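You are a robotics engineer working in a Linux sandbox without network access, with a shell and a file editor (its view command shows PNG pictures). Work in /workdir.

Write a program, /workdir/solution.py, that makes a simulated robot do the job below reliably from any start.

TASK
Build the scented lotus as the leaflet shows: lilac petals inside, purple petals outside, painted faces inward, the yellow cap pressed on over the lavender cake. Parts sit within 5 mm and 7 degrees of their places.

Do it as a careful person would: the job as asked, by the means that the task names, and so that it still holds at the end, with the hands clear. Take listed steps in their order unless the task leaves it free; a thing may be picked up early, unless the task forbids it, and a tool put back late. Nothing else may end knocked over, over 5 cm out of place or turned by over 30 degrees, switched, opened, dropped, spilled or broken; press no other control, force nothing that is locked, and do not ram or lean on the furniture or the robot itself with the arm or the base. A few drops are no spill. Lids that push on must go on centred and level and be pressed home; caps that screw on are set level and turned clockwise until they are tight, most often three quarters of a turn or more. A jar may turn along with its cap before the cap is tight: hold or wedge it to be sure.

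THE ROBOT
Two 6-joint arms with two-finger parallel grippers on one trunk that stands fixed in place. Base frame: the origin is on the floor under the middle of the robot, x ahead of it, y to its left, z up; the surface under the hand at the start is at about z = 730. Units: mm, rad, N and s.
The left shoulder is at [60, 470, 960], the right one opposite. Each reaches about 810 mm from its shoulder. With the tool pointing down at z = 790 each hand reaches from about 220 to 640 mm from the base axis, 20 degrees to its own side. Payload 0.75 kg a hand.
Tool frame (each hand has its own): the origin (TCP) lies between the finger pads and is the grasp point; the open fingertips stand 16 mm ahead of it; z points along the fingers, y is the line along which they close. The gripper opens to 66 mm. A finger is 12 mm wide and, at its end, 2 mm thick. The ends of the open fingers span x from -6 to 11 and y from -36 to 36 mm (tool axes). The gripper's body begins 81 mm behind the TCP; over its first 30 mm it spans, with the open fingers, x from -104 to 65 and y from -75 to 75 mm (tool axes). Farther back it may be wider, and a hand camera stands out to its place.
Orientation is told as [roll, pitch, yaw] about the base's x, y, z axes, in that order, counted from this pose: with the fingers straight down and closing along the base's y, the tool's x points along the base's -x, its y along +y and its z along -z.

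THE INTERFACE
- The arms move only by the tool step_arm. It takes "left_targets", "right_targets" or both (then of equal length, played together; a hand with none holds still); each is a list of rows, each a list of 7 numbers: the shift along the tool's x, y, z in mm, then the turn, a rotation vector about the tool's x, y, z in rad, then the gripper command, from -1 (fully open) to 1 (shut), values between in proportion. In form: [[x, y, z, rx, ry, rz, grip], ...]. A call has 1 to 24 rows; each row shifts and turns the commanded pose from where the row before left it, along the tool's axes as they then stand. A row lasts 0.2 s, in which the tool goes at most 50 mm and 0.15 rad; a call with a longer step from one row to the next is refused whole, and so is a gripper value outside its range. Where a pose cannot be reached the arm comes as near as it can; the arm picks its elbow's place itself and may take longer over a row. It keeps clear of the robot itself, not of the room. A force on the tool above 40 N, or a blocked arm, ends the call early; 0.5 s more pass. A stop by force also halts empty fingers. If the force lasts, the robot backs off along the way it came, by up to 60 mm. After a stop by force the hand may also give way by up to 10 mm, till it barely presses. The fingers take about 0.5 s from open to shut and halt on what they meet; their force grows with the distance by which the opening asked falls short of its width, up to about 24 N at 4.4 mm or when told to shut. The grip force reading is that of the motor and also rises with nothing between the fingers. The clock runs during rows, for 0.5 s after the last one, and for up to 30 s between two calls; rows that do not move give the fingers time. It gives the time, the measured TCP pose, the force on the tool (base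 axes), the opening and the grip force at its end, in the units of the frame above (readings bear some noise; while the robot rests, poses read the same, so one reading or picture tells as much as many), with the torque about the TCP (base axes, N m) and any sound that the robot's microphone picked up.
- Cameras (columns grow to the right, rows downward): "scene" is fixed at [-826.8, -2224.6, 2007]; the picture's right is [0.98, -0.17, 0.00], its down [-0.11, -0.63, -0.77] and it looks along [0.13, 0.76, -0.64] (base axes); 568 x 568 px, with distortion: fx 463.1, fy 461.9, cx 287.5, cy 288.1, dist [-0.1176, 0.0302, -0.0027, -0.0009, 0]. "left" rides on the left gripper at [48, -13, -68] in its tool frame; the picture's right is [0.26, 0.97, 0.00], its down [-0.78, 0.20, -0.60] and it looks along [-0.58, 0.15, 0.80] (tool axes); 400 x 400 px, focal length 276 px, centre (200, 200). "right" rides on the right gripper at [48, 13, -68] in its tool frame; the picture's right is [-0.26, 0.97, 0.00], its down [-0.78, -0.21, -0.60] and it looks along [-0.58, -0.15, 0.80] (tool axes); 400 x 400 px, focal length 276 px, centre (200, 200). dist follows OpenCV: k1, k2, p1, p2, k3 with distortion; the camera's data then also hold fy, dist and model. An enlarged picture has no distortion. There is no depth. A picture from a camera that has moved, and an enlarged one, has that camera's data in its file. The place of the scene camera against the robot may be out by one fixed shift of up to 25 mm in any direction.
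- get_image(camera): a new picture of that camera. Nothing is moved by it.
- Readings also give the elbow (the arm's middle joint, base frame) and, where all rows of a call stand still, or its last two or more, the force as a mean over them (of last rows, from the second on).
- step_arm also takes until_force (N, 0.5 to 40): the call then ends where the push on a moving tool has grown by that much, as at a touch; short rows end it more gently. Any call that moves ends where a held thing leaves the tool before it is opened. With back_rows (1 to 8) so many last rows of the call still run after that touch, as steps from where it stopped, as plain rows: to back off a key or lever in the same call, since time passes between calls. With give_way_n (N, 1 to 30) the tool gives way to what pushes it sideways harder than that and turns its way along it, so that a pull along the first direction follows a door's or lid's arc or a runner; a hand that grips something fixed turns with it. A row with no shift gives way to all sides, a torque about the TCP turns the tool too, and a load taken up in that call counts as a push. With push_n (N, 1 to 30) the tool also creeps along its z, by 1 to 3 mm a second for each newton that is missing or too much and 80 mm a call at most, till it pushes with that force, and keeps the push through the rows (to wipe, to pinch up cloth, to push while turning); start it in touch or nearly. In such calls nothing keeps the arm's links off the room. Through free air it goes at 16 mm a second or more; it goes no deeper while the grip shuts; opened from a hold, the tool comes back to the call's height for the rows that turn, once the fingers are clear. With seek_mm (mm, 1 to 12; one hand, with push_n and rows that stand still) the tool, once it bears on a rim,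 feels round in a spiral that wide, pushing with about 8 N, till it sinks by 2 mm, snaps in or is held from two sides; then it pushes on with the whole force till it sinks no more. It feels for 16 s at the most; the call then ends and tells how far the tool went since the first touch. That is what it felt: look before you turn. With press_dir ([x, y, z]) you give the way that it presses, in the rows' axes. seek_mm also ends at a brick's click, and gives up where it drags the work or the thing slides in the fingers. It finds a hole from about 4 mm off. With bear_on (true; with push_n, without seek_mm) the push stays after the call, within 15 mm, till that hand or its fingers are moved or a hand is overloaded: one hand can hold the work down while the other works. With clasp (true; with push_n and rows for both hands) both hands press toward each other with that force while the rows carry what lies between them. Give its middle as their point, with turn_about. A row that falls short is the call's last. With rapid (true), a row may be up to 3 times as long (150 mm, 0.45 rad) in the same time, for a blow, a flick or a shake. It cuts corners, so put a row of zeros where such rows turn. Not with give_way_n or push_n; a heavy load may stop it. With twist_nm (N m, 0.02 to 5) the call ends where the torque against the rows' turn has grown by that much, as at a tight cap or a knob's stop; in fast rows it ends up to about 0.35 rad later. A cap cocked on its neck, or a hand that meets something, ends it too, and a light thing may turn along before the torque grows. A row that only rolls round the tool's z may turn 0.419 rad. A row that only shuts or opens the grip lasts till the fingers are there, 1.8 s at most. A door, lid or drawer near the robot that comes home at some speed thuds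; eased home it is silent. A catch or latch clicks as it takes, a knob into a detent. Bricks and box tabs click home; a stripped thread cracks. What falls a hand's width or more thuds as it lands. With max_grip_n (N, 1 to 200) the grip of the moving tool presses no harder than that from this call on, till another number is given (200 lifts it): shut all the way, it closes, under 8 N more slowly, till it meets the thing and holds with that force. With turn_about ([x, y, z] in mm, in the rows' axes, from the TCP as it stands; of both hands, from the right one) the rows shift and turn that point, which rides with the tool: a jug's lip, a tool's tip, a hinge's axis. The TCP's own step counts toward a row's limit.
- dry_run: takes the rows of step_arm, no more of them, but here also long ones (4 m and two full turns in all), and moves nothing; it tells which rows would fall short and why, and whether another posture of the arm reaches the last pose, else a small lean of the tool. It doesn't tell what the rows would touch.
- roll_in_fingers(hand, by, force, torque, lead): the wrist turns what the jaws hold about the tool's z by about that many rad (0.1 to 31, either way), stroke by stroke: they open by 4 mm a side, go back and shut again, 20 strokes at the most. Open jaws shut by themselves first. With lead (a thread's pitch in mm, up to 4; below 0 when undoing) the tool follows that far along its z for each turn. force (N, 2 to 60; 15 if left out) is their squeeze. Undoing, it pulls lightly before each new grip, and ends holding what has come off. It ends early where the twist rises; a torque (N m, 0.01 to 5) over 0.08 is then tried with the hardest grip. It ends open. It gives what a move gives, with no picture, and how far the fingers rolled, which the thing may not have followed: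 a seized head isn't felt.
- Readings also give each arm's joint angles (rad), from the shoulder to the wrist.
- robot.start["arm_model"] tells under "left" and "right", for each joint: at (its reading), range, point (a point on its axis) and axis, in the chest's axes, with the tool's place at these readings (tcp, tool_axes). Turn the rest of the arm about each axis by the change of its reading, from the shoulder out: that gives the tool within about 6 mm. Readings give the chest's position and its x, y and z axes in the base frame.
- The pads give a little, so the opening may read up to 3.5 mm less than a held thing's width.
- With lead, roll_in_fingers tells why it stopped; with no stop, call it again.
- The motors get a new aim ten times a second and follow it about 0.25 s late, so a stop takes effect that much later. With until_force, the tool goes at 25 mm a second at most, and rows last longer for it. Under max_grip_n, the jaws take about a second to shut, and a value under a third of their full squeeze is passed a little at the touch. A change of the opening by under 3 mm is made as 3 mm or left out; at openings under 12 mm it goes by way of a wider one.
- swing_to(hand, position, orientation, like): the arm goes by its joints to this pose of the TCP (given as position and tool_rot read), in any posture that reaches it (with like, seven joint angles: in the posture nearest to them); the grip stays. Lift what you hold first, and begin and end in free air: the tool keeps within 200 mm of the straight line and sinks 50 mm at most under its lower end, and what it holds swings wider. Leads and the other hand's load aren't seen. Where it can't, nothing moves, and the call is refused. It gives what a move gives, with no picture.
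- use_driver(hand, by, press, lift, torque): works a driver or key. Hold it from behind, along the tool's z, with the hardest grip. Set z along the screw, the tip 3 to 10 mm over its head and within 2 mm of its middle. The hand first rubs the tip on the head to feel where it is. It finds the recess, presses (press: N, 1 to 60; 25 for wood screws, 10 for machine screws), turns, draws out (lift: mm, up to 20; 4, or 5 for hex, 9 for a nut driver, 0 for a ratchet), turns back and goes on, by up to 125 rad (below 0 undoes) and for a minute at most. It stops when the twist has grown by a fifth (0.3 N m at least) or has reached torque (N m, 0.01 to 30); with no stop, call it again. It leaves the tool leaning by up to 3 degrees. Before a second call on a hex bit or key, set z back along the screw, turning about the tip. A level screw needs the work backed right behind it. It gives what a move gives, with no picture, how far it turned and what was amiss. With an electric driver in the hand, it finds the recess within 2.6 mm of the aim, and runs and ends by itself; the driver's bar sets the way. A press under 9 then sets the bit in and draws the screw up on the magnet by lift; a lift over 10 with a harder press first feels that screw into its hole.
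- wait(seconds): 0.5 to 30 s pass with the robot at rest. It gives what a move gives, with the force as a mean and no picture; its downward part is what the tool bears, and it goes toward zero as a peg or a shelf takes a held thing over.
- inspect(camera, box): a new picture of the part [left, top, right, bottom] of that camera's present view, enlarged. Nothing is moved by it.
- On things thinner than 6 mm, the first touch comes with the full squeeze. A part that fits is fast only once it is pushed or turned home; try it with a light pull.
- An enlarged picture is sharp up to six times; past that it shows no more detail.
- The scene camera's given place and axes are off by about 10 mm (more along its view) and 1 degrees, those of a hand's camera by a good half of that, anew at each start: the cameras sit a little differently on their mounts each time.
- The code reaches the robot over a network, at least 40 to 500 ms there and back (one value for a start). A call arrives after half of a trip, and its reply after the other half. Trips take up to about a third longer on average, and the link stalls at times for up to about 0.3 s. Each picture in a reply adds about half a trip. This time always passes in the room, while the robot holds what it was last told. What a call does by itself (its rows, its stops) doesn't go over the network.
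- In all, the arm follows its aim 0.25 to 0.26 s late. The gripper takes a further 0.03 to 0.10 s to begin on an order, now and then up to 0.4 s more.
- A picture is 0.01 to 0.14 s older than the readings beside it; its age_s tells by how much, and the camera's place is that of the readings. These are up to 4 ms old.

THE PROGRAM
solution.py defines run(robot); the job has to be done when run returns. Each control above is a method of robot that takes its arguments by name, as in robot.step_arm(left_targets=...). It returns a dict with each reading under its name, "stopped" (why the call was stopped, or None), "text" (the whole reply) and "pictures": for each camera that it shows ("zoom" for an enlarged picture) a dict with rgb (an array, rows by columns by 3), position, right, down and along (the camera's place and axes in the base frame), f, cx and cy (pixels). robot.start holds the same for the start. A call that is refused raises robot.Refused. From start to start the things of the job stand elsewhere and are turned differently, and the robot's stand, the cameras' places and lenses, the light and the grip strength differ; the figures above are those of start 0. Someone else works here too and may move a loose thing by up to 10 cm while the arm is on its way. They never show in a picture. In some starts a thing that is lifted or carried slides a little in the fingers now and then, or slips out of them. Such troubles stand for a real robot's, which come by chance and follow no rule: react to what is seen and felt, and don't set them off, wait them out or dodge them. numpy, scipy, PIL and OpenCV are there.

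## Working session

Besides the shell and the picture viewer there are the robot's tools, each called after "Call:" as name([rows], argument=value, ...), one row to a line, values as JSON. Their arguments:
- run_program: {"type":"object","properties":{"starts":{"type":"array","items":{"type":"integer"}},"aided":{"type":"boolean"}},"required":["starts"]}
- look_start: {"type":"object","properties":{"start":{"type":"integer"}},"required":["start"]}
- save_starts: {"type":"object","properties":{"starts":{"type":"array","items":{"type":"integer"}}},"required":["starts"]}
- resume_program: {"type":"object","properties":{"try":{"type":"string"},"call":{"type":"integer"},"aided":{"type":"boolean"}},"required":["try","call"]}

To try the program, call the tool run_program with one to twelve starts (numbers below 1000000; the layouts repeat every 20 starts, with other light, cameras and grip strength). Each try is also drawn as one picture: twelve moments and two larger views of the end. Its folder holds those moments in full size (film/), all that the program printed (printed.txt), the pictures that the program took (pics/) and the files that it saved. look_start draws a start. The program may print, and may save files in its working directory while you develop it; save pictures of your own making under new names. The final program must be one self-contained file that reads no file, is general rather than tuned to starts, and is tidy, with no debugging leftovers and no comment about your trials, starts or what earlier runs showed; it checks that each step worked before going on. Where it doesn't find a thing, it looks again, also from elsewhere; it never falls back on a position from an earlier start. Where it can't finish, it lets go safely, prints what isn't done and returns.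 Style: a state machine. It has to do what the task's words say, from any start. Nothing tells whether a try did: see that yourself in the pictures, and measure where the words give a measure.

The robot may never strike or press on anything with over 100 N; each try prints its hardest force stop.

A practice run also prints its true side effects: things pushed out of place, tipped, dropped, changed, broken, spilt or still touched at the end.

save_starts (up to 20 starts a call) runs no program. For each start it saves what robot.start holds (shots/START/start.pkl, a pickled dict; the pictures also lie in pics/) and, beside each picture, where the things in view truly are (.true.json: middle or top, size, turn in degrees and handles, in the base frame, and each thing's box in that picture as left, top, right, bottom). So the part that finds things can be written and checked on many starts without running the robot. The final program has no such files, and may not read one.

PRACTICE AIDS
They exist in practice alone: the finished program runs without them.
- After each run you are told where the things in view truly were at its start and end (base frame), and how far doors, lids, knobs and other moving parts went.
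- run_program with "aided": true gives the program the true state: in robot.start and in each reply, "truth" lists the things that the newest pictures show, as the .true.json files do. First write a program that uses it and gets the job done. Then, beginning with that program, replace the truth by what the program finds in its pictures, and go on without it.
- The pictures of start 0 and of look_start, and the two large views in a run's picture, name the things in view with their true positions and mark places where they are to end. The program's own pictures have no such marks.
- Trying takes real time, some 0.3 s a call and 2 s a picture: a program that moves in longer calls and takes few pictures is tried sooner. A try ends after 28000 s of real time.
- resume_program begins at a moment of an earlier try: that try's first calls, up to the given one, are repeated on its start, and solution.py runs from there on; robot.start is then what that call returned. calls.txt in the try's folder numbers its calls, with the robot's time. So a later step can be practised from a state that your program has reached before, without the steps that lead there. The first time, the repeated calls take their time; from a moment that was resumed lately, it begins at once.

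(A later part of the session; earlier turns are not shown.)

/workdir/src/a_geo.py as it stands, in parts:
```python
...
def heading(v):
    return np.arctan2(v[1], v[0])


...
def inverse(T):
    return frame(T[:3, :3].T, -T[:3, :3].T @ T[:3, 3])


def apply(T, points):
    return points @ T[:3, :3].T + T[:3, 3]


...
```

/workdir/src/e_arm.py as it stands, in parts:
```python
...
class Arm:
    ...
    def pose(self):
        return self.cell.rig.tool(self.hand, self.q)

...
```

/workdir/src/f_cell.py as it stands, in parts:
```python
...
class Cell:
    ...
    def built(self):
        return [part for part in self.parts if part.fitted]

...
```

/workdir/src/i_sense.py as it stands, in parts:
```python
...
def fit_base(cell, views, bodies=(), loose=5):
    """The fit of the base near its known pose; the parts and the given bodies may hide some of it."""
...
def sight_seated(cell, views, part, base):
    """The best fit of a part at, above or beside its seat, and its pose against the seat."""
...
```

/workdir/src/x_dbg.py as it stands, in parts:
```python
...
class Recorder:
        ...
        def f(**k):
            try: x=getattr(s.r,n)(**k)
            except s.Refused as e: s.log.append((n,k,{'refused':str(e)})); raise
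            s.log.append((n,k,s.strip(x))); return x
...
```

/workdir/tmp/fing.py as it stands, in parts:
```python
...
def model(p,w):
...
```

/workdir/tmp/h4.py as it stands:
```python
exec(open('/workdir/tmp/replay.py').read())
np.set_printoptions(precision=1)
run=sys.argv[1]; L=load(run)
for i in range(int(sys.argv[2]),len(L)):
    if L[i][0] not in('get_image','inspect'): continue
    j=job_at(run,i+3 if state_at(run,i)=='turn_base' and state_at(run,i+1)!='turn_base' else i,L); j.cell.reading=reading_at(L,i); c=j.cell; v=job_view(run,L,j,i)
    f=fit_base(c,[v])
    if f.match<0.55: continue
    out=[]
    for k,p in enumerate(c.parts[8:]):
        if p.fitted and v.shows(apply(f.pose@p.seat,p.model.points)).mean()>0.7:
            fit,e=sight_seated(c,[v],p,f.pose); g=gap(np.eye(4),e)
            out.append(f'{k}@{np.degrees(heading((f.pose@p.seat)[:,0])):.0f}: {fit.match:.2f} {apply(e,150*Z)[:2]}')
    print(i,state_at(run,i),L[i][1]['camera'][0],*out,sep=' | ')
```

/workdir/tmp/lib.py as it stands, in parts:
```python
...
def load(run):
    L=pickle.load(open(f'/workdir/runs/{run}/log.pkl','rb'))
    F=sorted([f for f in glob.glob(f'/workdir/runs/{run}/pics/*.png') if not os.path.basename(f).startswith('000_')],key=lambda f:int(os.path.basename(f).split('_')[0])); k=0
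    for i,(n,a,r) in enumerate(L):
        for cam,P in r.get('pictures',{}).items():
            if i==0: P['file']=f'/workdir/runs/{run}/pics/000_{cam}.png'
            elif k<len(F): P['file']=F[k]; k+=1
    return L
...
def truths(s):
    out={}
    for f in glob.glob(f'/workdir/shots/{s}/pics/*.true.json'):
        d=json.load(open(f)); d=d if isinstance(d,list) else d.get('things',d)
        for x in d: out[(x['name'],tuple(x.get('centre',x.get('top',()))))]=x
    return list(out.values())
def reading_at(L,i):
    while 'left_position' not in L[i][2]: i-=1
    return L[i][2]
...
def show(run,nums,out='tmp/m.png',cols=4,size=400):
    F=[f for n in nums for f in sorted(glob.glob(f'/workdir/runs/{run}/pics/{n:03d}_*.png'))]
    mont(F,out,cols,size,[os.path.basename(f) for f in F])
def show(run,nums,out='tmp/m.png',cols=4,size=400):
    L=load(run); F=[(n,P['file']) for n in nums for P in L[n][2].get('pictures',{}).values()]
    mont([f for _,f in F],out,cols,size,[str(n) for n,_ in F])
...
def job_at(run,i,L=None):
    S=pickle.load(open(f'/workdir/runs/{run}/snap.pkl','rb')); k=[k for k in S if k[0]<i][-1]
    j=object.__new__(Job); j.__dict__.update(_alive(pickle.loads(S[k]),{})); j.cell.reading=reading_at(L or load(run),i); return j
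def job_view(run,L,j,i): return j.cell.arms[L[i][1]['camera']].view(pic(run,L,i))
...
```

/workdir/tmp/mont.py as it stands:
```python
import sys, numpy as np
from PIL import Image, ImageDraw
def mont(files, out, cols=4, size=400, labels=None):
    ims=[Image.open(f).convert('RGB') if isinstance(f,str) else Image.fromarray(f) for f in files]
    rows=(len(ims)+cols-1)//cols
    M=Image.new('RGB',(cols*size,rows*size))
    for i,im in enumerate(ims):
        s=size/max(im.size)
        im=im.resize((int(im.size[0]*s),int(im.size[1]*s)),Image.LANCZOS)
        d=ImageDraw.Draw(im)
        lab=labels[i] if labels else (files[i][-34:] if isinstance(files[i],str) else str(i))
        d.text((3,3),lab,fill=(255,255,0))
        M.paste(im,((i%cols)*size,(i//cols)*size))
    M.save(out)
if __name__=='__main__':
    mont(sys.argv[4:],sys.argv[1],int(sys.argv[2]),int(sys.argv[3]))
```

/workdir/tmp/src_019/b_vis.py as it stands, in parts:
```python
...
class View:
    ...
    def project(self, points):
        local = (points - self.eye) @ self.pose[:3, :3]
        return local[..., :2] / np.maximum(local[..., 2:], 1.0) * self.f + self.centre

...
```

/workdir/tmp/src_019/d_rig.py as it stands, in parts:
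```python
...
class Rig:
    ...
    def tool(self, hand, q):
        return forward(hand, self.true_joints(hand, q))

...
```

```bash
cd /workdir && cat src/x_dbg.py; cat tmp/replay.py; cat tmp/sum.py
```

```text
import pickle as _pk, time as _tm
class Recorder:
    def __init__(s,r): s.r=r; s.start=r.start; s.Refused=r.Refused; s.log=[('start',{},s.strip(r.start))]
    def strip(s,x):
        x=dict(x)
        if 'pictures' in x: x['pictures']={k:{a:b for a,b in v.items() if a!='rgb'} for k,v in x['pictures'].items()}
        return x
    def __getattr__(s,n):
        def f(**k):
            try: x=getattr(s.r,n)(**k)
            except s.Refused as e: s.log.append((n,k,{'refused':str(e)})); raise
            s.log.append((n,k,s.strip(x))); return x
        return f
np.set_printoptions(precision=1,suppress=True,linewidth=200)
LINES=[]; SNAP={}; G={}
def _f(x):
    if isinstance(x,(float,np.floating)): return f'{x:.2f}'
    if isinstance(x,tuple): return '('+' '.join(map(_f,x))+')'
    return str(x)
def log(*a):
    rec,job=G['rec'],G['job']; n=len(rec.log)-1
    if a[0]=='STATE':
        keep={k:v for k,v in job.__dict__.items() if k!='shots'}; r=job.cell.robot; rd=job.cell.reading; job.cell.robot=None; job.cell.reading=rec.strip(rd)
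        SNAP[n,a[1]]=_pk.dumps(_plain(keep)); job.cell.robot=r; job.cell.reading=rd
        a=('==',a[1],job.part.model.name if job.part else '',f"t={job.cell.reading['time']:.0f}")
    LINES.append(f'{n} '+' '.join(map(_f,a)))
_MODELS={m.name:m for m in (CUP,CAKE,CAP,LILAC,PURPLE)}; _MODELS.update(Base=BASE,Holder=HOLDER)
def _plain(x,memo=None):
    memo={} if memo is None else memo
    if isinstance(x,(Petal,Round)): return ('@model',x.name)
    if x is BASE or x is HOLDER: return ('@model',type(x).__name__)
    if isinstance(x,Counter): return x
    if isinstance(x,dict): return {_plain(k,memo):_plain(v,memo) for k,v in x.items()}
    if isinstance(x,(list,tuple)): return type(x)(_plain(v,memo) for v in x)
    if type(x).__name__ in ('Cell','Arm','Rig','Part','Grasp','Stroke','Goal'):
        if id(x) in memo: return ('@ref',memo[id(x)])
        k=memo[id(x)]=len(memo); return ('@obj',type(x).__name__,k,_plain(x.__dict__,memo))
    return x
def _alive(x,memo):
    if isinstance(x,tuple) and x and isinstance(x[0],str):
        if x[0]=='@model': return _MODELS[x[1]]
        if x[0]=='@ref': return memo[x[1]]
        if x[0]=='@obj':
            o=memo[x[2]]=object.__new__(globals()[x[1]]); o.__dict__.update(_alive(x[3],memo)); return o
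    if isinstance(x,Counter): return x
    if isinstance(x,dict): return {_alive(k,memo):_alive(v,memo) for k,v in x.items()}
    if isinstance(x,(list,tuple)): return type(x)(_alive(v,memo) for v in x)
    return x
PULL=False; RESUME=None
MOVES=[]
_follow=Arm.follow
def _logged(a,path,*x,**k):
    q0,c0,s0=a.q,a.command,a.strain; _follow(a,path,*x,**k)
    MOVES.append(dict(n=len(G['rec'].log)-1,hand=a.hand,q0=q0,c0=c0,s0=s0,path=np.array(path),c1=a.command,q1=a.q,s1=a.strain,state=list(SNAP)[-1][1],trim=a.trim.copy(),load=a.load is not None))
Arm.follow=_logged
def run(robot):
    rec=Recorder(robot); job=Job(rec); G.update(rec=rec,job=job)
    try:
        if RESUME:
            import base64,zlib
            job.__dict__.update(_alive(_pk.loads(zlib.decompress(base64.b64decode(RESUME[1]))),{})); job.cell.robot=rec; job.shots=[]
            job.calibrate=getattr(job,RESUME[0])
        job.run()
    except Exception:
        import traceback; traceback.print_exc(); LINES.append(traceback.format_exc())
    finally:
        _pk.dump(rec.log,open('log.pkl','wb')); _pk.dump(MOVES,open('moves.pkl','wb')); _pk.dump(SNAP,open('snap.pkl','wb')); open('trace.txt','w').write('\n'.join(LINES)+'\n')
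        print('last:',LINES[-1][-200:],'built',len(job.cell.built()))
exec(open('/workdir/tmp/lib.py').read())
class Replay:
    class Refused(Exception): pass
    def __init__(s,run,L,i): s.run,s.L,s.i=run,L,i
    def nxt(s,name):
        while s.L[s.i][0] not in('get_image','inspect'): s.i+=1
        assert s.L[s.i][0]==name,(s.i,name,s.L[s.i][0])
        k=list(s.L[s.i][2]['pictures'])[0]; P=pic(s.run,s.L,s.i); s.i+=1
        return {'pictures':{k:P}}
    def get_image(s,camera): return s.nxt('get_image')
    def inspect(s,camera,box): return s.nxt('inspect')
def measures(run,L):
    return [i for i in range(len(L)-2) if [L[i+k][0] for k in range(3)]==['get_image','inspect','inspect'] and L[i+2][1]['camera']!=L[i][1]['camera']]
def job_replay(run,L,i):
    j=job_at(run,i,L); j.cell.robot=Replay(run,L,i); return j
def state_at(run,i):
    S=pickle.load(open(f'/workdir/runs/{run}/snap.pkl','rb')); return [k for k in S if k[0]<i][-1][1]
import re,sys,glob
for d in sorted(glob.glob(f'/workdir/runs/{sys.argv[1]}_*')):
    L=open(d+'/trace.txt').read().split('\n'); out=[]; cur=''
    for l in L:
        m=re.match(r'(\d+) == (\w+) (.*) t=',l)
        if m:
            cur=m.group(3).split(' ')[-1 if 'petal' not in l else 0][:4]
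            if m.group(2) in('back_off','put_away','make_room','find_base','look_near','set_down','give_up'): out.append(f'{m.group(1)}:{m.group(2)[:4]}:{cur}')
        if 'SETBACK' in l: out.append(l.split(' ')[0]+':['+('DROP' if 'left the tool' in l else ' '.join(l.split(' ')[2:])[:46])+']'+cur)
        if 'Traceback' in l: out.append('CRASH')
    print(d.split('_start')[1],len(L),' '.join(out)[:int(sys.argv[2]) if len(sys.argv)>2 else 700])
```

```bash
cd /workdir && awk '$1>=620 && $1<=670' runs/026_start151/trace.txt | cut -c1-220; python3 tmp/h4.py 026_start151 600 | head -40
```

```text
620 lower -2 8 [-2.1  1.7  1.5] [ 0.   0.3 19.6] 2.90 None
622 base 0.73 525 [ 0.8  0.  -0.5  0.   0.  -0. ]
623 base 0.69 400 [ 1.5 -0.8  1.3 -0.  -0.  -0.1]
623 held 0.84 58 [-0.3  0.  -0.4 -0.  -0.1 -0. ]
623 held final 0.70 161 [-0.4  1.2  0.2 -0.9 -0.3 -0.2]
623 pressed [-0.1  0.3  1.3] [-0.6  0.5 57. ]
623 == release purple petal t=1272
626 == choose purple petal t=1280
626 == check purple petal t=1280
633 base 0.67 583 [-2.9  1.4  0.4  0.2  0.2  0.2]
633 seated purple petal 0.66 276 [-0.   0.6  0.   0.7  2.1 -1.8]
633 == choose purple petal t=1297
633 == turn_base purple petal t=1297
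636 stroke left [ 0.4 -0.  -0.9] [-0.9  0.  -0.4] 2.63
638 base 0.72 357 [ 2.6 -0.9 -1.9  0.2  0.2 -0.2]
642 leg 29.90 [ 0.3  0.8 -0.4  0.   0.  -0. ] [11.8, -7.5, -5.9] [0.25, -0.09, 0.12]
643 leg 29.90 [-2.9 -0.4 -0.6  0.1  0.6 -0.4] [-8.6, 12.3, 1.4] [-0.36, -0.29, -0.27]
644 leg 29.90 [-4.7 -0.9 -1.   0.3  0.5 -0.6] [-9.3, 13.0, 2.9] [-0.52, -0.1, -0.41]
645 leg 29.90 [-0.9 -0.2 -0.3 -0.2  0.6 -0.1] [-11.3, 5.9, 0.5] [0.12, -0.06, -0.04]
649 base 0.74 370 [ 0.5 -1.4 -2.9  0.2  0.3  0.2]
649 base now [  2.1  -4.9   0.    0.    0.  -46.8]
649 == choose purple petal t=1335
649 == turn_base purple petal t=1335
652 stroke right [ 0.4 -0.  -0.9] [-0.9  0.  -0.4] 2.57
654 base 0.68 379 [-1.2  1.6 -0.3  0.   0.2  0. ]
657 leg 29.90 [ 2.6  0.5  0.9 -0.  -0.3 -0.1] [11.5, 13.7, -3.4] [-0.13, 0.08, -0.14]
658 leg 29.90 [-4.4  2.6 -0.1  0.1  0.3 -0.3] [1.9, 7.2, -6.1] [-0.08, -0.28, -0.17]
659 leg 30.10 [-2.4  1.3 -0.6  0.2  0.5 -1. ] [-11.6, -7.7, 2.9] [-0.1, -0.47, -0.51]
660 leg 29.90 [ 2.8 -3.8 -0.1 -0.6  0.  -0.2] [-14.4, -18.6, 2.1] [0.17, -0.38, -0.2]
664 base 0.68 370 [-0.6  0.5 -1.1 -0.   0.1 -0.5]
664 base now [ 2.4 -3.3  0.   0.   0.  -0.7]
664 == choose purple petal t=1366
664 == plan purple petal t=1366
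664 grasp right [ 0.  -0.1 -1. ] 0.36 34 [494.5  14.7 770.3]
664 == approach purple petal t=1366
669 loose 0.80 191 [ 0.7 -0.5  0.9 -0.1 -2.5 -0.7] [ 588.7 -291.1  825.6]
669 == take purple petal t=1377
602 | align | r | 2@108: 0.86 [ 6.9 -0.7]
603 | align | r
604 | align | l
611 | align | r | 2@108: 0.86 [ 7.5 -0.6]
612 | align | r
613 | align | l
621 | press | r
622 | press | r
623 | press | l
632 | check | r | 3@-36: 0.77 [ 6.1 -1.4]
633 | check | r
638 | turn_base | l | 4@36: 0.83 [7.2 1.2]
654 | turn_base | r | 3@-11: 0.53 [-0.5 -3.3]
664 | turn_base | r | 3@36: 0.85 [  3.3 -11.5]
680 | align | r | 4@108: 0.86 [ 7.8 -1.3]
681 | align | r
682 | align | l
689 | press | r
690 | press | r
691 | press | l
700 | check | r | 1@-36: 0.76 [7.4 0.7] | 2@180: 0.61 [5.3 1.5]
701 | check | r
707 | review | l | 0@-109: 0.67 [ 7.4 -3. ] | 1@-37: 0.79 [ 4.9 -0.9] | 2@179: 0.74 [12.1  0.4] | 3@36: 0.81 [ 5.9 -7.2] | 4@107: 0.65 [9.  1.4]
708 | review | l | 0@-109: 0.69 [-0.5 -6.4] | 1@-37: 0.77 [ 3.6 -0.6] | 2@179: 0.68 [8.6 0.4] | 3@35: 0.79 [ 3.6 -6. ] | 4@107: 0.69 [1.5 5.6]
```

```bash
cd /workdir && cat > tmp/h5.py <<'E'
exec(open('/workdir/tmp/replay.py').read())
np.set_printoptions(precision=1)
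run=sys.argv[1]; L=load(run); a,b=int(sys.argv[2]),int(sys.argv[3])
M=pickle.load(open(f'runs/{run}/moves.pkl','rb'))
for m in M:
    if not a<=m['n']<=b: continue
    j=job_at(run,m['n'],L); c=j.cell; c.reading=reading_at(L,m['n']); arm=c.arms[m['hand']]
    out=[]
    for k,p in enumerate(c.parts[3:]):
        if p.seat is None: continue
        others=[x for x in c.parts if x is not p]
        room=arm.room([*others,'disc',*range(10)],alone=True)
        lev=c.rig.level; c.rig.level-=100; room=arm.room([*others,'disc',*range(10)],alone=True); c.rig.level=lev
        qs=[m['q0'],*m['path']]
        r=[room(q) for q in qs]
        out.append(f'{k}@{np.degrees(heading(c.pose(p)[:,0])):.0f}:{min(r):.0f}({np.argmin(r)}/{len(r)})')
    print(m['n'],m['hand'][0],m['state'],*out)
E
python3 tmp/h5.py 026_start151 620 668; python3 - <<'E'
exec(open('/workdir/tmp/lib.py').read())
show('026_start151',[632,638,649,654,664,680,707,708],size=400)
E
```

```text
620 r press 0@-144:25(0/2) 1@144:60(0/2) 2@72:60(0/2) 3@-72:24(0/2) 4@0:60(0/2) 7@108:60(0/2) 8@-36:56(0/2) 9@36:60(0/2)
626 r release 0@-144:26(0/11) 1@144:60(0/11) 2@72:60(0/11) 3@-72:26(0/11) 4@0:60(0/11) 7@108:60(0/11) 8@-36:58(0/11) 9@36:60(0/11)
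628 l check 0@-144:60(0/36) 1@144:60(0/36) 2@72:60(0/36) 3@-72:60(0/36) 4@0:60(0/36) 6@-108:60(0/36) 7@108:60(0/36) 8@-36:60(0/36) 9@36:60(0/36)
631 r check 0@-144:60(0/23) 1@144:60(0/23) 2@72:60(0/23) 3@-72:60(0/23) 4@0:60(0/23) 6@-108:33(2/23) 7@108:60(0/23) 8@-36:60(0/23) 9@36:60(0/23)
635 r turn_base 0@-144:60(0/47) 1@144:60(0/47) 2@72:60(0/47) 3@-72:60(0/47) 4@0:60(0/47) 6@-108:60(0/47) 7@108:60(0/47) 8@-36:60(0/47) 9@36:60(0/47)
637 l turn_base 0@-144:17(16/17) 1@144:17(16/17) 2@72:60(0/17) 3@-72:60(0/17) 4@0:60(0/17) 6@-108:54(16/17) 7@108:54(16/17) 8@-36:60(0/17) 9@36:60(0/17)
639 l turn_base 0@-144:7(6/7) 1@144:9(6/7) 2@72:47(6/7) 3@-72:44(6/7) 4@0:60(0/7) 6@-108:33(6/7) 7@108:35(6/7) 8@-36:60(0/7) 9@36:60(0/7)
640 l turn_base 0@-144:7(2/3) 1@144:9(0/3) 2@72:46(0/3) 3@-72:44(2/3) 4@0:60(0/3) 6@-108:33(2/3) 7@108:35(0/3) 8@-36:60(0/3) 9@36:60(0/3)
642 l turn_base 0@-144:5(0/7) 1@144:6(0/7) 2@72:48(0/7) 3@-72:43(0/7) 4@0:60(0/7) 6@-108:34(0/7) 7@108:39(0/7) 8@-36:60(0/7) 9@36:60(0/7)
643 l turn_base 0@-144:8(8/9) 1@144:18(0/9) 2@72:60(0/9) 3@-72:60(0/9) 4@0:60(0/9) 6@-108:36(8/9) 7@108:60(0/9) 8@-36:60(0/9) 9@36:60(0/9)
644 l turn_base 0@-144:7(8/9) 1@144:33(0/9) 2@72:60(0/9) 3@-72:51(8/9) 4@0:60(0/9) 6@-108:12(8/9) 7@108:60(0/9) 8@-36:60(0/9) 9@36:60(0/9)
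645 l turn_base 0@-144:0(3/7) 1@144:16(6/7) 2@72:58(6/7) 3@-72:31(6/7) 4@0:60(0/7) 6@-108:0(2/7) 7@108:60(0/7) 8@-36:60(0/7) 9@36:60(0/7)
648 l turn_base 0@-144:0(0/5) 1@144:18(0/5) 2@72:58(0/5) 3@-72:34(0/5) 4@0:60(0/5) 6@-108:0(0/5) 7@108:60(0/5) 8@-36:60(0/5) 9@36:60(0/5)
650 l turn_base 0@-119:19(0/19) 1@169:18(0/19) 2@97:60(0/19) 3@-47:60(0/19) 4@25:60(0/19) 6@-83:52(0/19) 7@133:54(0/19) 8@-11:60(0/19) 9@61:60(0/19)
653 r turn_base 0@-119:17(19/20) 1@169:17(18/20) 2@97:60(0/20) 3@-47:60(0/20) 4@25:60(0/20) 6@-83:51(16/20) 7@133:54(19/20) 8@-11:60(0/20) 9@61:60(0/20)
655 r turn_base 0@-119:10(5/6) 1@169:7(5/6) 2@97:46(5/6) 3@-47:49(5/6) 4@25:60(0/6) 6@-83:37(5/6) 7@133:34(5/6) 8@-11:60(0/6) 9@61:60(0/6)
657 r turn_base 0@-119:8(0/7) 1@169:6(0/7) 2@97:45(0/7) 3@-47:48(0/7) 4@25:60(0/7) 6@-83:38(0/7) 7@133:35(0/7) 8@-11:60(0/7) 9@61:60(0/7)
658 r turn_base 0@-119:11(8/9) 1@169:20(0/9) 2@97:60(0/9) 3@-47:60(0/9) 4@25:60(0/9) 6@-83:29(8/9) 7@133:60(0/9) 8@-11:60(0/9) 9@61:60(0/9)
659 r turn_base 0@-119:10(5/9) 1@169:38(0/9) 2@97:60(0/9) 3@-47:45(8/9) 4@25:60(0/9) 6@-83:1(8/9) 7@133:60(0/9) 8@-11:60(0/9) 9@61:60(0/9)
660 r turn_base 0@-119:0(3/7) 1@169:28(6/7) 2@97:58(6/7) 3@-47:13(6/7) 4@25:53(6/7) 6@-83:0(1/7) 7@133:60(0/7) 8@-11:60(0/7) 9@61:60(0/7)
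663 r turn_base 0@-119:0(0/5) 1@169:30(0/5) 2@97:59(0/5) 3@-47:15(0/5) 4@25:51(0/5) 6@-83:0(0/5) 7@133:60(0/5) 8@-11:60(0/5) 9@61:60(0/5)
668 r approach 0@-73:15(0/32) 1@-145:16(0/32) 2@143:60(0/32) 3@-1:60(0/32) 4@71:60(0/32) 6@-37:52(3/32) 7@179:59(0/32) 8@35:60(0/32) 9@107:60(0/32)
```

View /workdir/tmp/m.png

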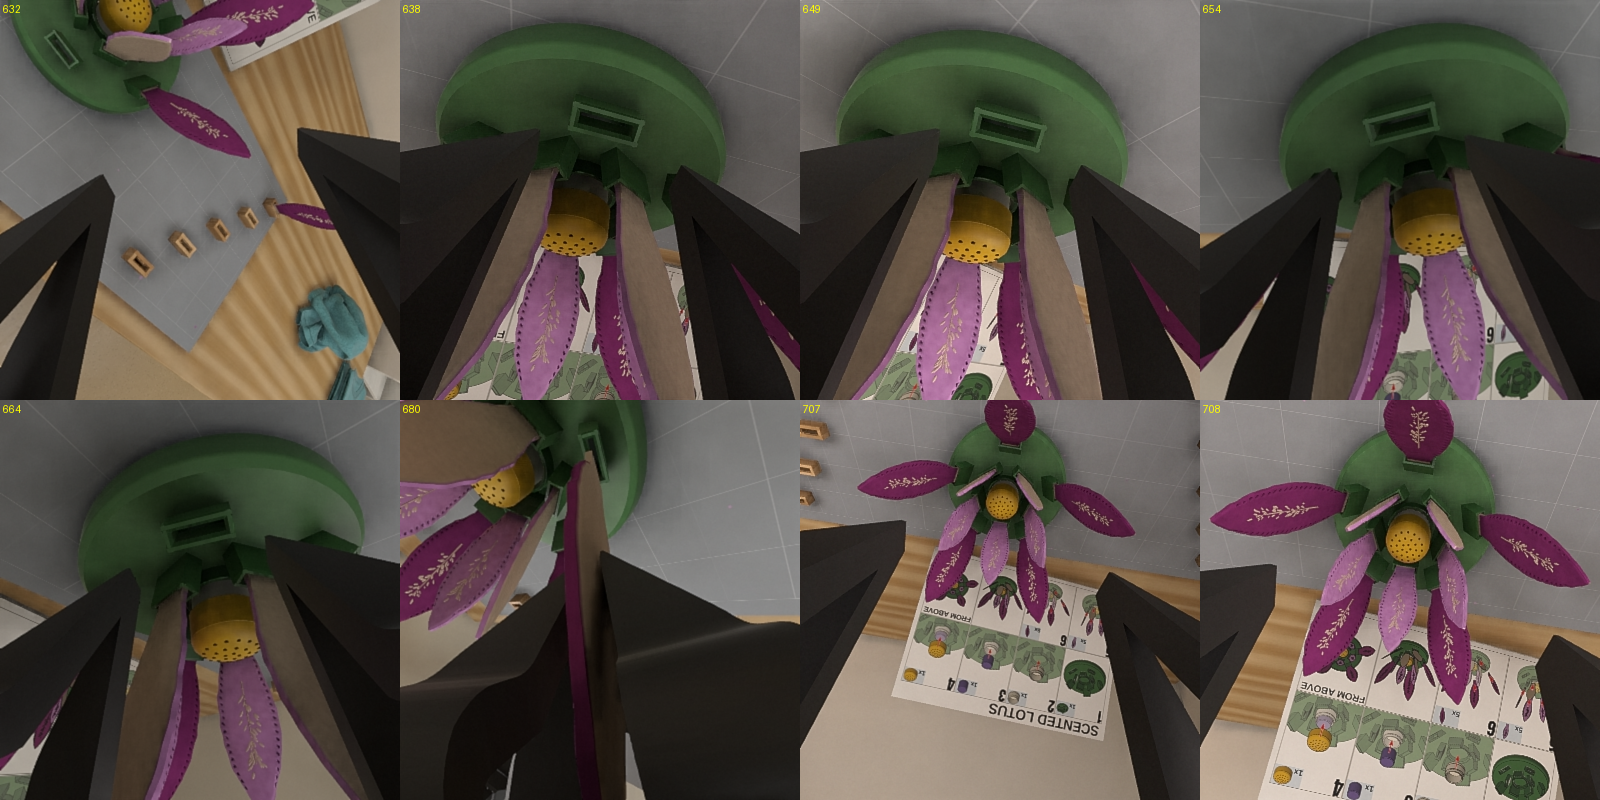

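```bash
cd /workdir && cat > tmp/h6.py <<'E'
exec(open('/workdir/tmp/replay.py').read())
np.set_printoptions(precision=0)
run=sys.argv[1]; L=load(run); a,b=int(sys.argv[2]),int(sys.argv[3])
M=pickle.load(open(f'runs/{run}/moves.pkl','rb')); grip=None
for m in M:
    if not a<=m['n']<=b or m['state']!='turn_base': continue
    j=job_at(run,m['n'],L); c=j.cell; c.reading=reading_at(L,m['n']); arm=c.arms[m['hand']]
    if abs(arm.opening-29.9)>1: grip=None; continue
    if grip is None: grip=inverse(c.base)@c.rig.tool(arm.hand,m['q0'])
    for q in m['path'][1::2]:
        B=c.rig.tool(arm.hand,q)@inverse(grip)
        tips=[apply(B@p.seat,p.model.length*Z)-j.home[:3,3] for p in c.parts[8:] if p.seat is not None]
        print(m['n'],B[:3,3]-j.home[:3,3],*sorted(tips,key=lambda t:-t[0])[:2])
print(j.home[:3,3])
E
python3 tmp/h6.py 026_start151 633 668; python3 - <<'E'
exec(open('/workdir/tmp/lib.py').read())
for k,t in enumerate(truths(11)):
    if 'petal' not in t['name']: print({a:b for a,b in t.items() if a!='box'})
E
ls runs/026_start151; ls shots
```

```text
642 [-16.   2.   0.] [108. -88. 169.] [107.  92. 169.]
642 [-32.   1.   0.] [ 93. -88. 169.] [ 92.  92. 169.]
642 [-47.   1.   0.] [ 78. -88. 169.] [ 77.  92. 169.]
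643 [-47.  -2.   0.] [ 82. -84. 169.] [ 72.  96. 169.]
643 [-47.  -5.   0.] [ 87. -80. 169.] [ 66.  99. 169.]
643 [-46.  -8.   0.] [ 91. -76. 169.] [ 61. 102. 169.]
643 [-46. -11.   0.] [ 95. -71. 169.] [ 55. 104. 169.]
644 [-45. -14.   0.] [ 99. -67. 169.] [ 49. 106. 169.]
644 [-44. -17.   0.] [103. -62. 169.] [ 43. 108. 169.]
644 [-43. -20.   0.] [106. -57. 169.] [ 37. 110. 169.]
644 [-42. -23.   0.] [109. -51. 169.] [ 31. 111. 169.]
645 [-28. -16.   0.] [123. -45. 169.] [ 45. 118. 169.]
645 [-14. -10.  -0.] [137. -38. 169.] [ 59. 124. 169.]
645 [ 0. -3. -0.] [151. -32. 169.] [ 73. 131. 169.]
657 [-15. -13.   0.] [135. -41. 169.] [ 58. 121. 169.]
657 [-33. -22.   0.] [118. -50. 169.] [ 41. 113. 169.]
657 [-50. -30.   0.] [100. -58. 169.] [ 23. 105. 169.]
658 [-47. -35.   0.] [105. -47. 169.] [ 12. 107. 169.]
658 [-44. -39.   0.] [109. -36. 169.] [   6. -184.  169.]
658 [-40. -43.   0.] [112. -25. 169.] [  24. -182.  169.]
658 [-36. -47.   0.] [113. -13. 169.] [  42. -179.  168.]
659 [-32. -50.   0.] [114.  -2. 169.] [  60. -174.  168.]
659 [-27. -53.   0.] [113.  10. 169.] [  77. -166.  168.]
659 [-22. -55.   0.] [111.  22. 169.] [  93. -158.  168.]
659 [-17. -57.   0.] [ 108. -147.  168.] [107.  33. 169.]
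660 [-10. -38.   0.] [ 114. -128.  168.] [113.  52. 169.]
660 [ -4. -19.   0.] [ 120. -109.  168.] [120.  71. 169.]
660 [2. 0. 0.] [126. -90. 168.] [126.  90. 169.]
[513.  81. 741.]
{'name': 'scent cup', 'centre': [347.0, 142.0, 752.0], 'size': [42.0, 42.0, 26.0], 'yaw': -92.0, 'tilt': 0, 'foot_top_z': [739.0, 765.0]}
{'name': 'lavender cake', 'centre': [419.0, 289.0, 754.0], 'size': [30.0, 30.0, 30.0], 'yaw': -6.0, 'tilt': 0, 'foot_top_z': [739.0, 769.0]}
{'name': 'flower heart cap', 'centre': [582.0, -189.0, 754.0], 'size': [47.0, 47.0, 30.0], 'yaw': 171.0, 'tilt': 0, 'foot_top_z': [739.0, 769.0]}
{'name': 'grey craft board', 'centre': [480.0, 80.0, 744.0], 'size': [820.0, 340.0, 29.0], 'yaw': -90.0, 'tilt': 0, 'foot_top_z': [730.0, 759.0]}
{'name': 'lotus base', 'centre': [515.0, 80.0, 764.0], 'size': [184.0, 184.0, 50.0], 'yaw': -90.0, 'tilt': 0, 'foot_top_z': [739.0, 789.0]}
calls.txt
film
film.png
log.pkl
moves.pkl
pics
printed.txt
snap.pkl
solution.py
trace.txt
0
1
10
11
12
13
14
15
16
17
18
19
2
3
4
5
6
7
8
9
```

```bash
cd /workdir && ls runs/026_start151/film; python3 - <<'E'
exec(open('/workdir/tmp/lib.py').read())
import glob
F=sorted(glob.glob('runs/026_start151/film/*'))
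mont([F[-1],F[-2],'runs/026_start151/pics/000_scene.png',F[-3]],'tmp/m.png',2,800,['']*4)
E
```

```text
00_0s.png
01_53s.png
02_94s.png
03_155s.png
04_228s.png
05_359s.png
06_503s.png
07_734s.png
08_859s.png
09_1061s.png
10_1247s.png
11_1467s.png
```

View /workdir/tmp/m.png

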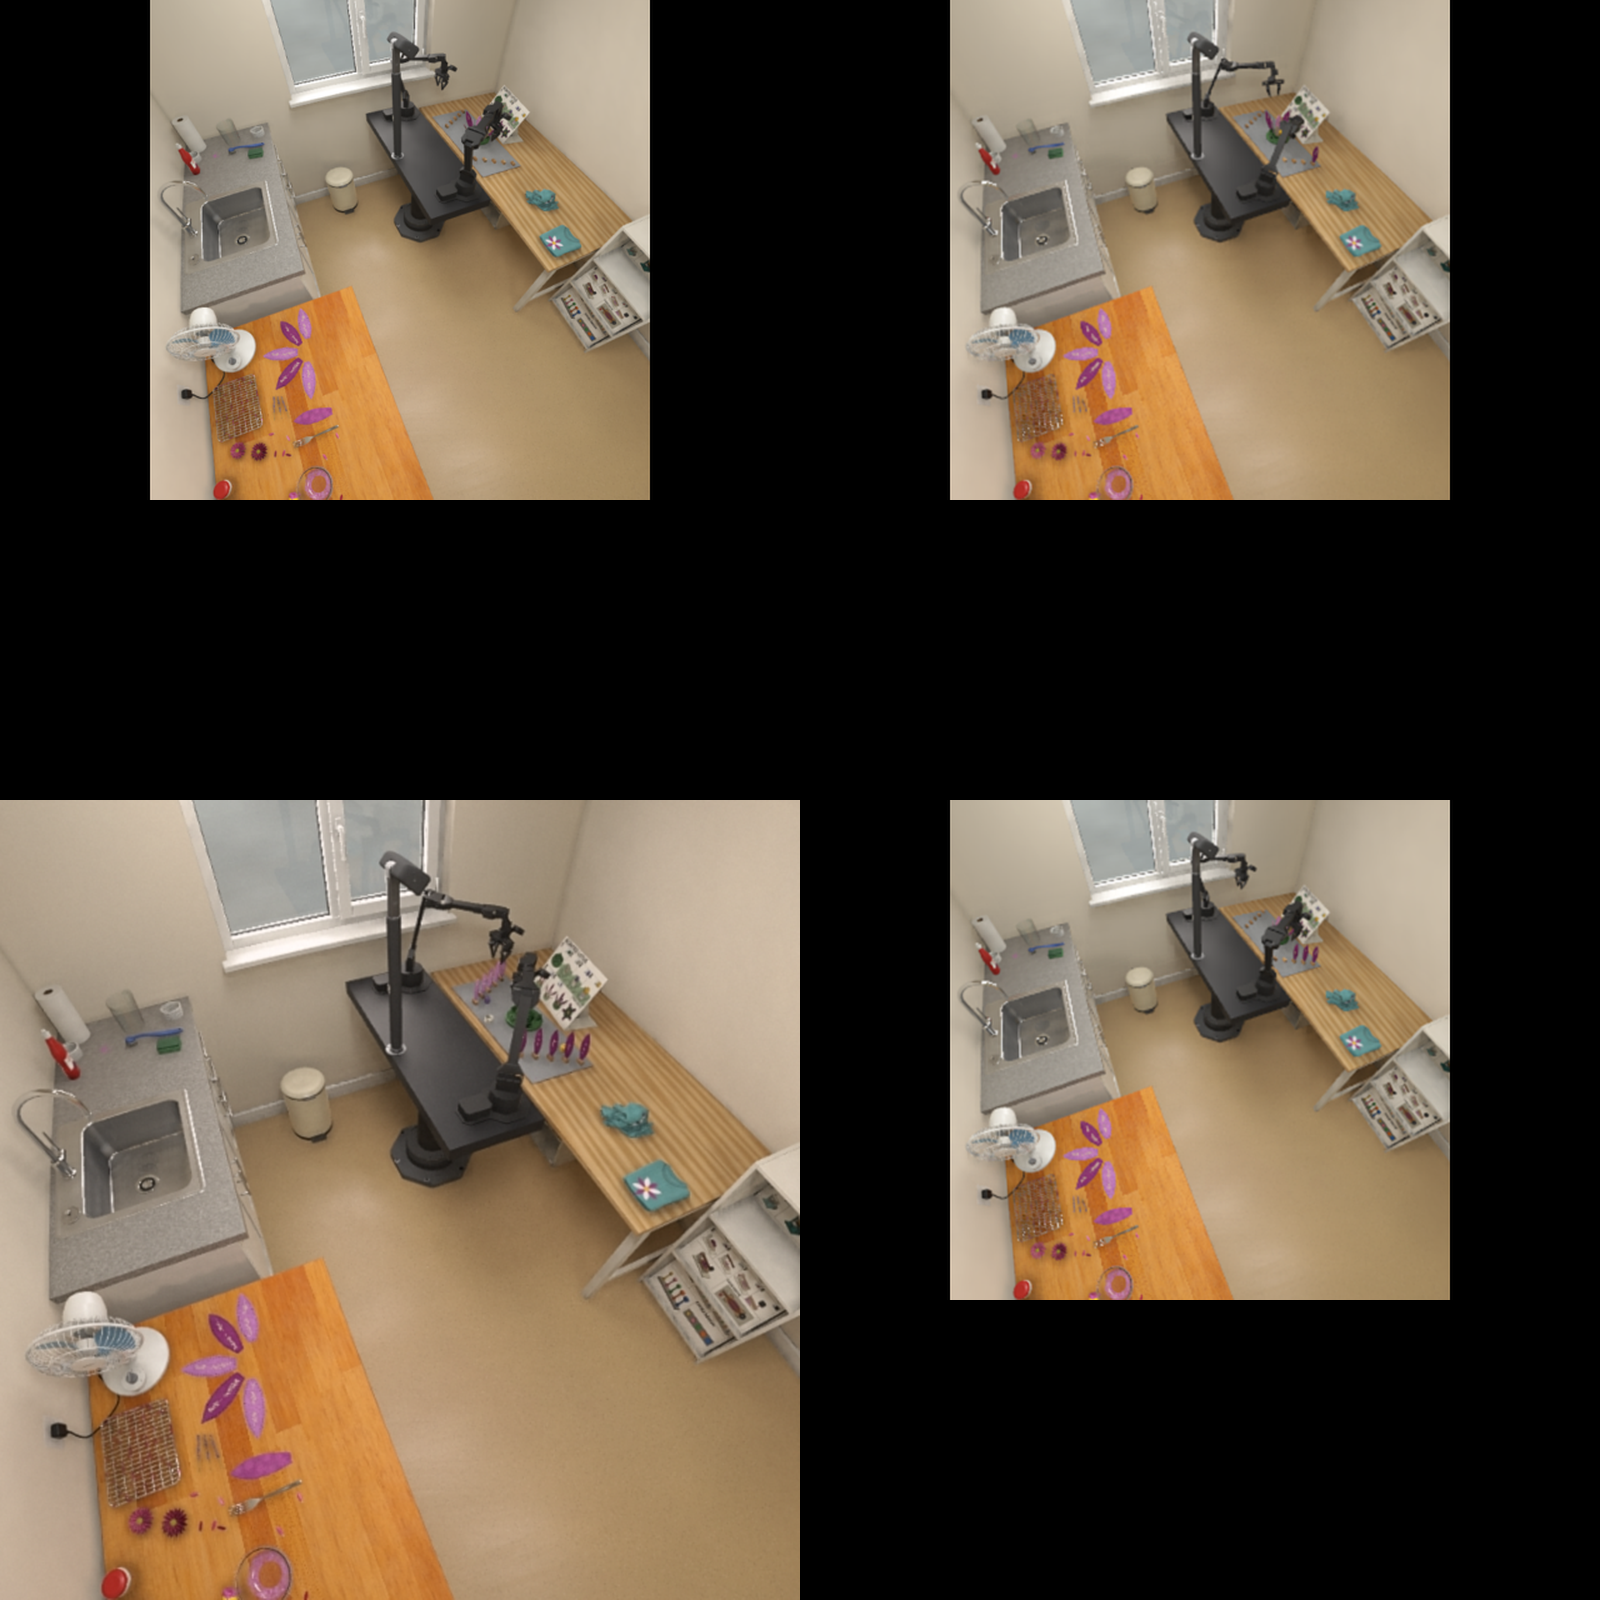

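```bash
cd /workdir && python3 - <<'E'
exec(open('/workdir/tmp/lib.py').read())
run='026_start151'; L=load(run)
I=[i for i in range(1,len(L)) if L[i][0]=='get_image']
print(I[:16])
show(run,I[:15]+[707],size=400)
E
```

```text
[2, 4, 6, 11, 14, 19, 23, 27, 32, 34, 36, 38, 42, 44, 46, 48]
```

View /workdir/tmp/m.png

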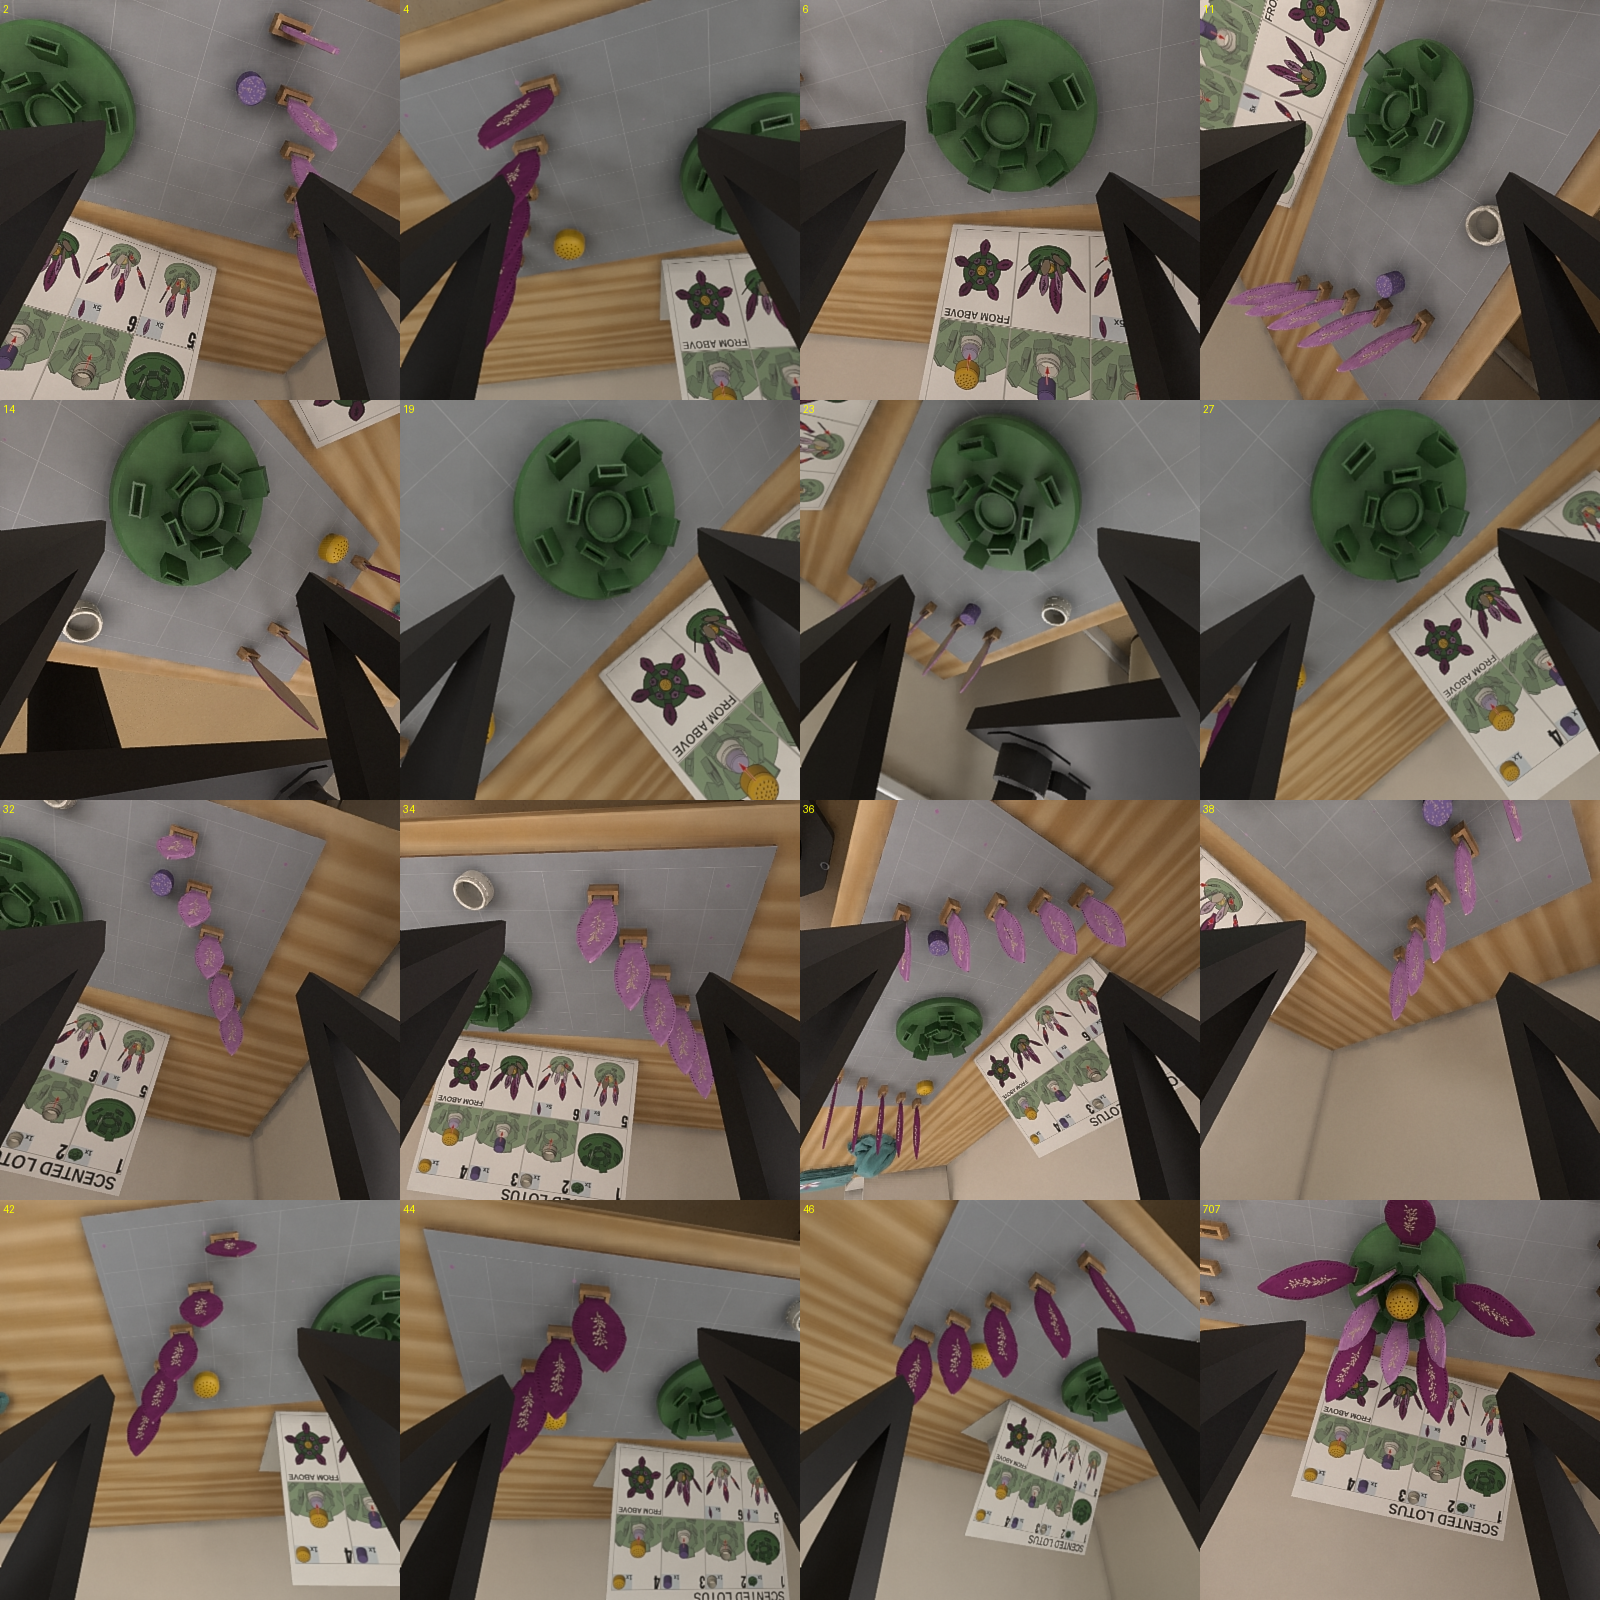

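```bash
cd /workdir && python3 - <<'E'
exec(open('/workdir/tmp/lib.py').read())
from scipy.optimize import least_squares
run='026_start151'; L=load(run)
j=job_at(run,707,L)
def V(i):
    j.cell.reading=reading_at(L,i); return job_view(run,L,j,i)
for name,obs in dict(b_r=[(46,210,201),(42,276,211),(6,152,225),(19,199,275)],t_r=[(46,165,334),(42,293,385),(34,7,390),(707,92,296)],b_l=[(34,238,260),(32,170,234),(2,216,267)],t_l=[(46,285,354),(32,119,395),(707,304,340)]).items():
    vs=[(V(i),np.array([u,v])) for i,u,v in obs]
    r=least_squares(lambda p:np.concatenate([v.project(p[None])[0]-u for v,u in vs]),[700,80,800])
    print(name,r.x-j.home[:3,3],np.abs(r.fun).max())
E
```

```text
b_r [ 155.28 -132.84   -0.95] 0.6182012765947036
t_r [ 303.62 -153.19  254.25] 2.2656844727524685
b_l [216.75 279.49  -7.22] 0.5741783733802777
t_l [359.24 259.15 253.93] 1.7091725065250216
```

```bash
cd /workdir && cat > tmp/h7.py <<'E'
exec(open('/workdir/tmp/replay.py').read())
np.set_printoptions(precision=0)
for d in sorted(glob.glob('runs/02[56]_*')):
    run=os.path.basename(d); L=load(run); S=pickle.load(open(f'{d}/snap.pkl','rb'))
    M=pickle.load(open(f'{d}/moves.pkl','rb')); grip=None; mx={}; strokes=0
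    for m in M:
        if m['state']!='turn_base': grip=None; continue
        if abs(reading_at(L,m['n'])[m['hand']+'_grip_width']-29.9)>1: grip=None; continue
        j=job_at(run,m['n'],L); c=j.cell; c.reading=reading_at(L,m['n']); arm=c.arms[m['hand']]
        if grip is None: grip=inverse(c.base)@c.rig.tool(arm.hand,m['q0']); strokes+=len(c.built())>8
        for q in m['path']:
            B=c.rig.tool(arm.hand,q)@inverse(grip)
            for k,p in enumerate(c.parts[8:]):
                if p.seat is not None:
                    t=apply(B@p.seat,p.model.length*Z)-j.home[:3,3]
                    if t[0]>mx.get(k,[-999])[0]: mx[k]=t
    r=[k for k in S if k[1]=='review'][0][0]
    i=[i for i in range(r,len(L)) if L[i][0]=='inspect'][0]
    j=job_at(run,i,L); c=j.cell; vs=[job_view(run,L,j,i-1),job_view(run,L,j,i)]; f=fit_base(c,vs); out=[]
    for k,p in enumerate(c.parts[8:]):
        fit,e=sight_seated(c,vs,p,f.pose)
        out.append((np.degrees(heading((f.pose@p.seat)[:,0])),f'{apply(e,150*Z)[1]:5.1f} x{mx.get(k,[0])[0]:.0f}'))
    print(run,j.home[:2,3],strokes,*[f'@{a:.0f}:{s}' for a,s in sorted(out)],sep=' | ')
E
python3 tmp/h7.py
```

```text
025_start122 | [515.  72.] | 5 | @-109: -1.8 x0 | @-37:  1.6 x124 | @35:  0.0 x150 | @107: -0.0 x126 | @179:  2.5 x126
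025_start123 | [466.  31.] | 4 | @-109:  0.3 x0 | @-36: -0.0 x123 | @36:  0.0 x125 | @108: -0.0 x125 | @180:  0.7 x125
025_start126 | [561.  29.] | 5 | @-108: -1.5 x0 | @-36: -6.1 x125 | @36: -5.6 x152 | @108: -0.0 x125 | @180:  0.0 x125
025_start130 | [466.  26.] | 4 | @-109:  0.5 x0 | @-36: -0.0 x125 | @36:  0.0 x126 | @108: -0.0 x125 | @179: -0.1 x126
025_start131 | [514.  81.] | 5 | @-180:  1.1 x127 | @-108: -3.5 x0 | @-36:  0.2 x126 | @36: -0.0 x152 | @108:  0.0 x126
025_start132 | [466.  34.] | 4 | @-108:  0.8 x0 | @-36: -1.9 x127 | @36: -0.0 x126 | @108: -0.0 x127 | @180: -0.5 x127
025_start133 | [467.  37.] | 4 | @-179: -0.3 x124 | @-107: -0.5 x0 | @-35: -0.0 x123 | @37:  0.0 x124 | @109:  0.0 x124
025_start134 | [561.  34.] | 5 | @-180: -0.0 x124 | @-108: -3.7 x0 | @-36: -0.4 x125 | @36: -5.6 x151 | @108: -0.0 x124
026_start140 | [465.  27.] | 4 | @-109: -0.1 x0 | @-37:  0.0 x124 | @35: -0.0 x126 | @107:  0.0 x126 | @179: -0.2 x126
026_start141 | [464.  34.] | 4 | @-180:  1.0 x122 | @-108:  0.1 x0 | @-36: -0.0 x123 | @36:  0.0 x122 | @108: -0.0 x123
026_start144 | [462.  27.] | 4 | @-109:  1.6 x0 | @-37:  0.0 x120 | @35: -0.0 x122 | @107: -0.0 x123 | @179: -0.4 x122
026_start145 | [463.  76.] | 5 | @-109: -1.4 x0 | @-36: -5.6 x125 | @36: -0.0 x151 | @107: -0.0 x125 | @179: -1.1 x125
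026_start146 | [559.  30.] | 5 | @-108: -0.7 x0 | @-36: -4.1 x125 | @36: -3.6 x152 | @108: -0.0 x125 | @179: -0.0 x124
026_start147 | [462.  83.] | 6 | @-180:  3.0 x122 | @-108: -3.3 x0 | @-36:  2.4 x128 | @36: -0.0 x151 | @108: -0.0 x151
026_start148 | [460.  33.] | 4 | @-179: -0.2 x124 | @-107: -0.8 x0 | @-35: -0.0 x125 | @37:  0.0 x125 | @109: -0.0 x124
026_start149 | [514.  29.] | 4 | @-109: -1.8 x0 | @-37:  1.9 x125 | @35: -0.0 x126 | @107: -0.0 x126 | @179:  0.3 x124
026_start151 | [513.  81.] | 5 | @-108: -1.7 x0 | @-36:  0.1 x126 | @36: -0.0 x151 | @108:  0.0 x125 | @180:  0.9 x125
026_start154 | [560.  35.] | 5 | @-108: -1.9 x0 | @-36: -3.2 x125 | @36: -2.6 x151 | @108: -0.0 x123 | @180: -0.0 x124
026_start155 | [458.  28.] | 4 | @-180: -0.7 x126 | @-108: -1.1 x0 | @-36:  0.0 x126 | @36: -0.0 x126 | @108:  0.0 x126
026_start156 | [460.  23.] | 4 | @-109: -0.4 x0 | @-37: -0.0 x120 | @35:  0.0 x123 | @107: -0.0 x121 | @179:  0.2 x122
```

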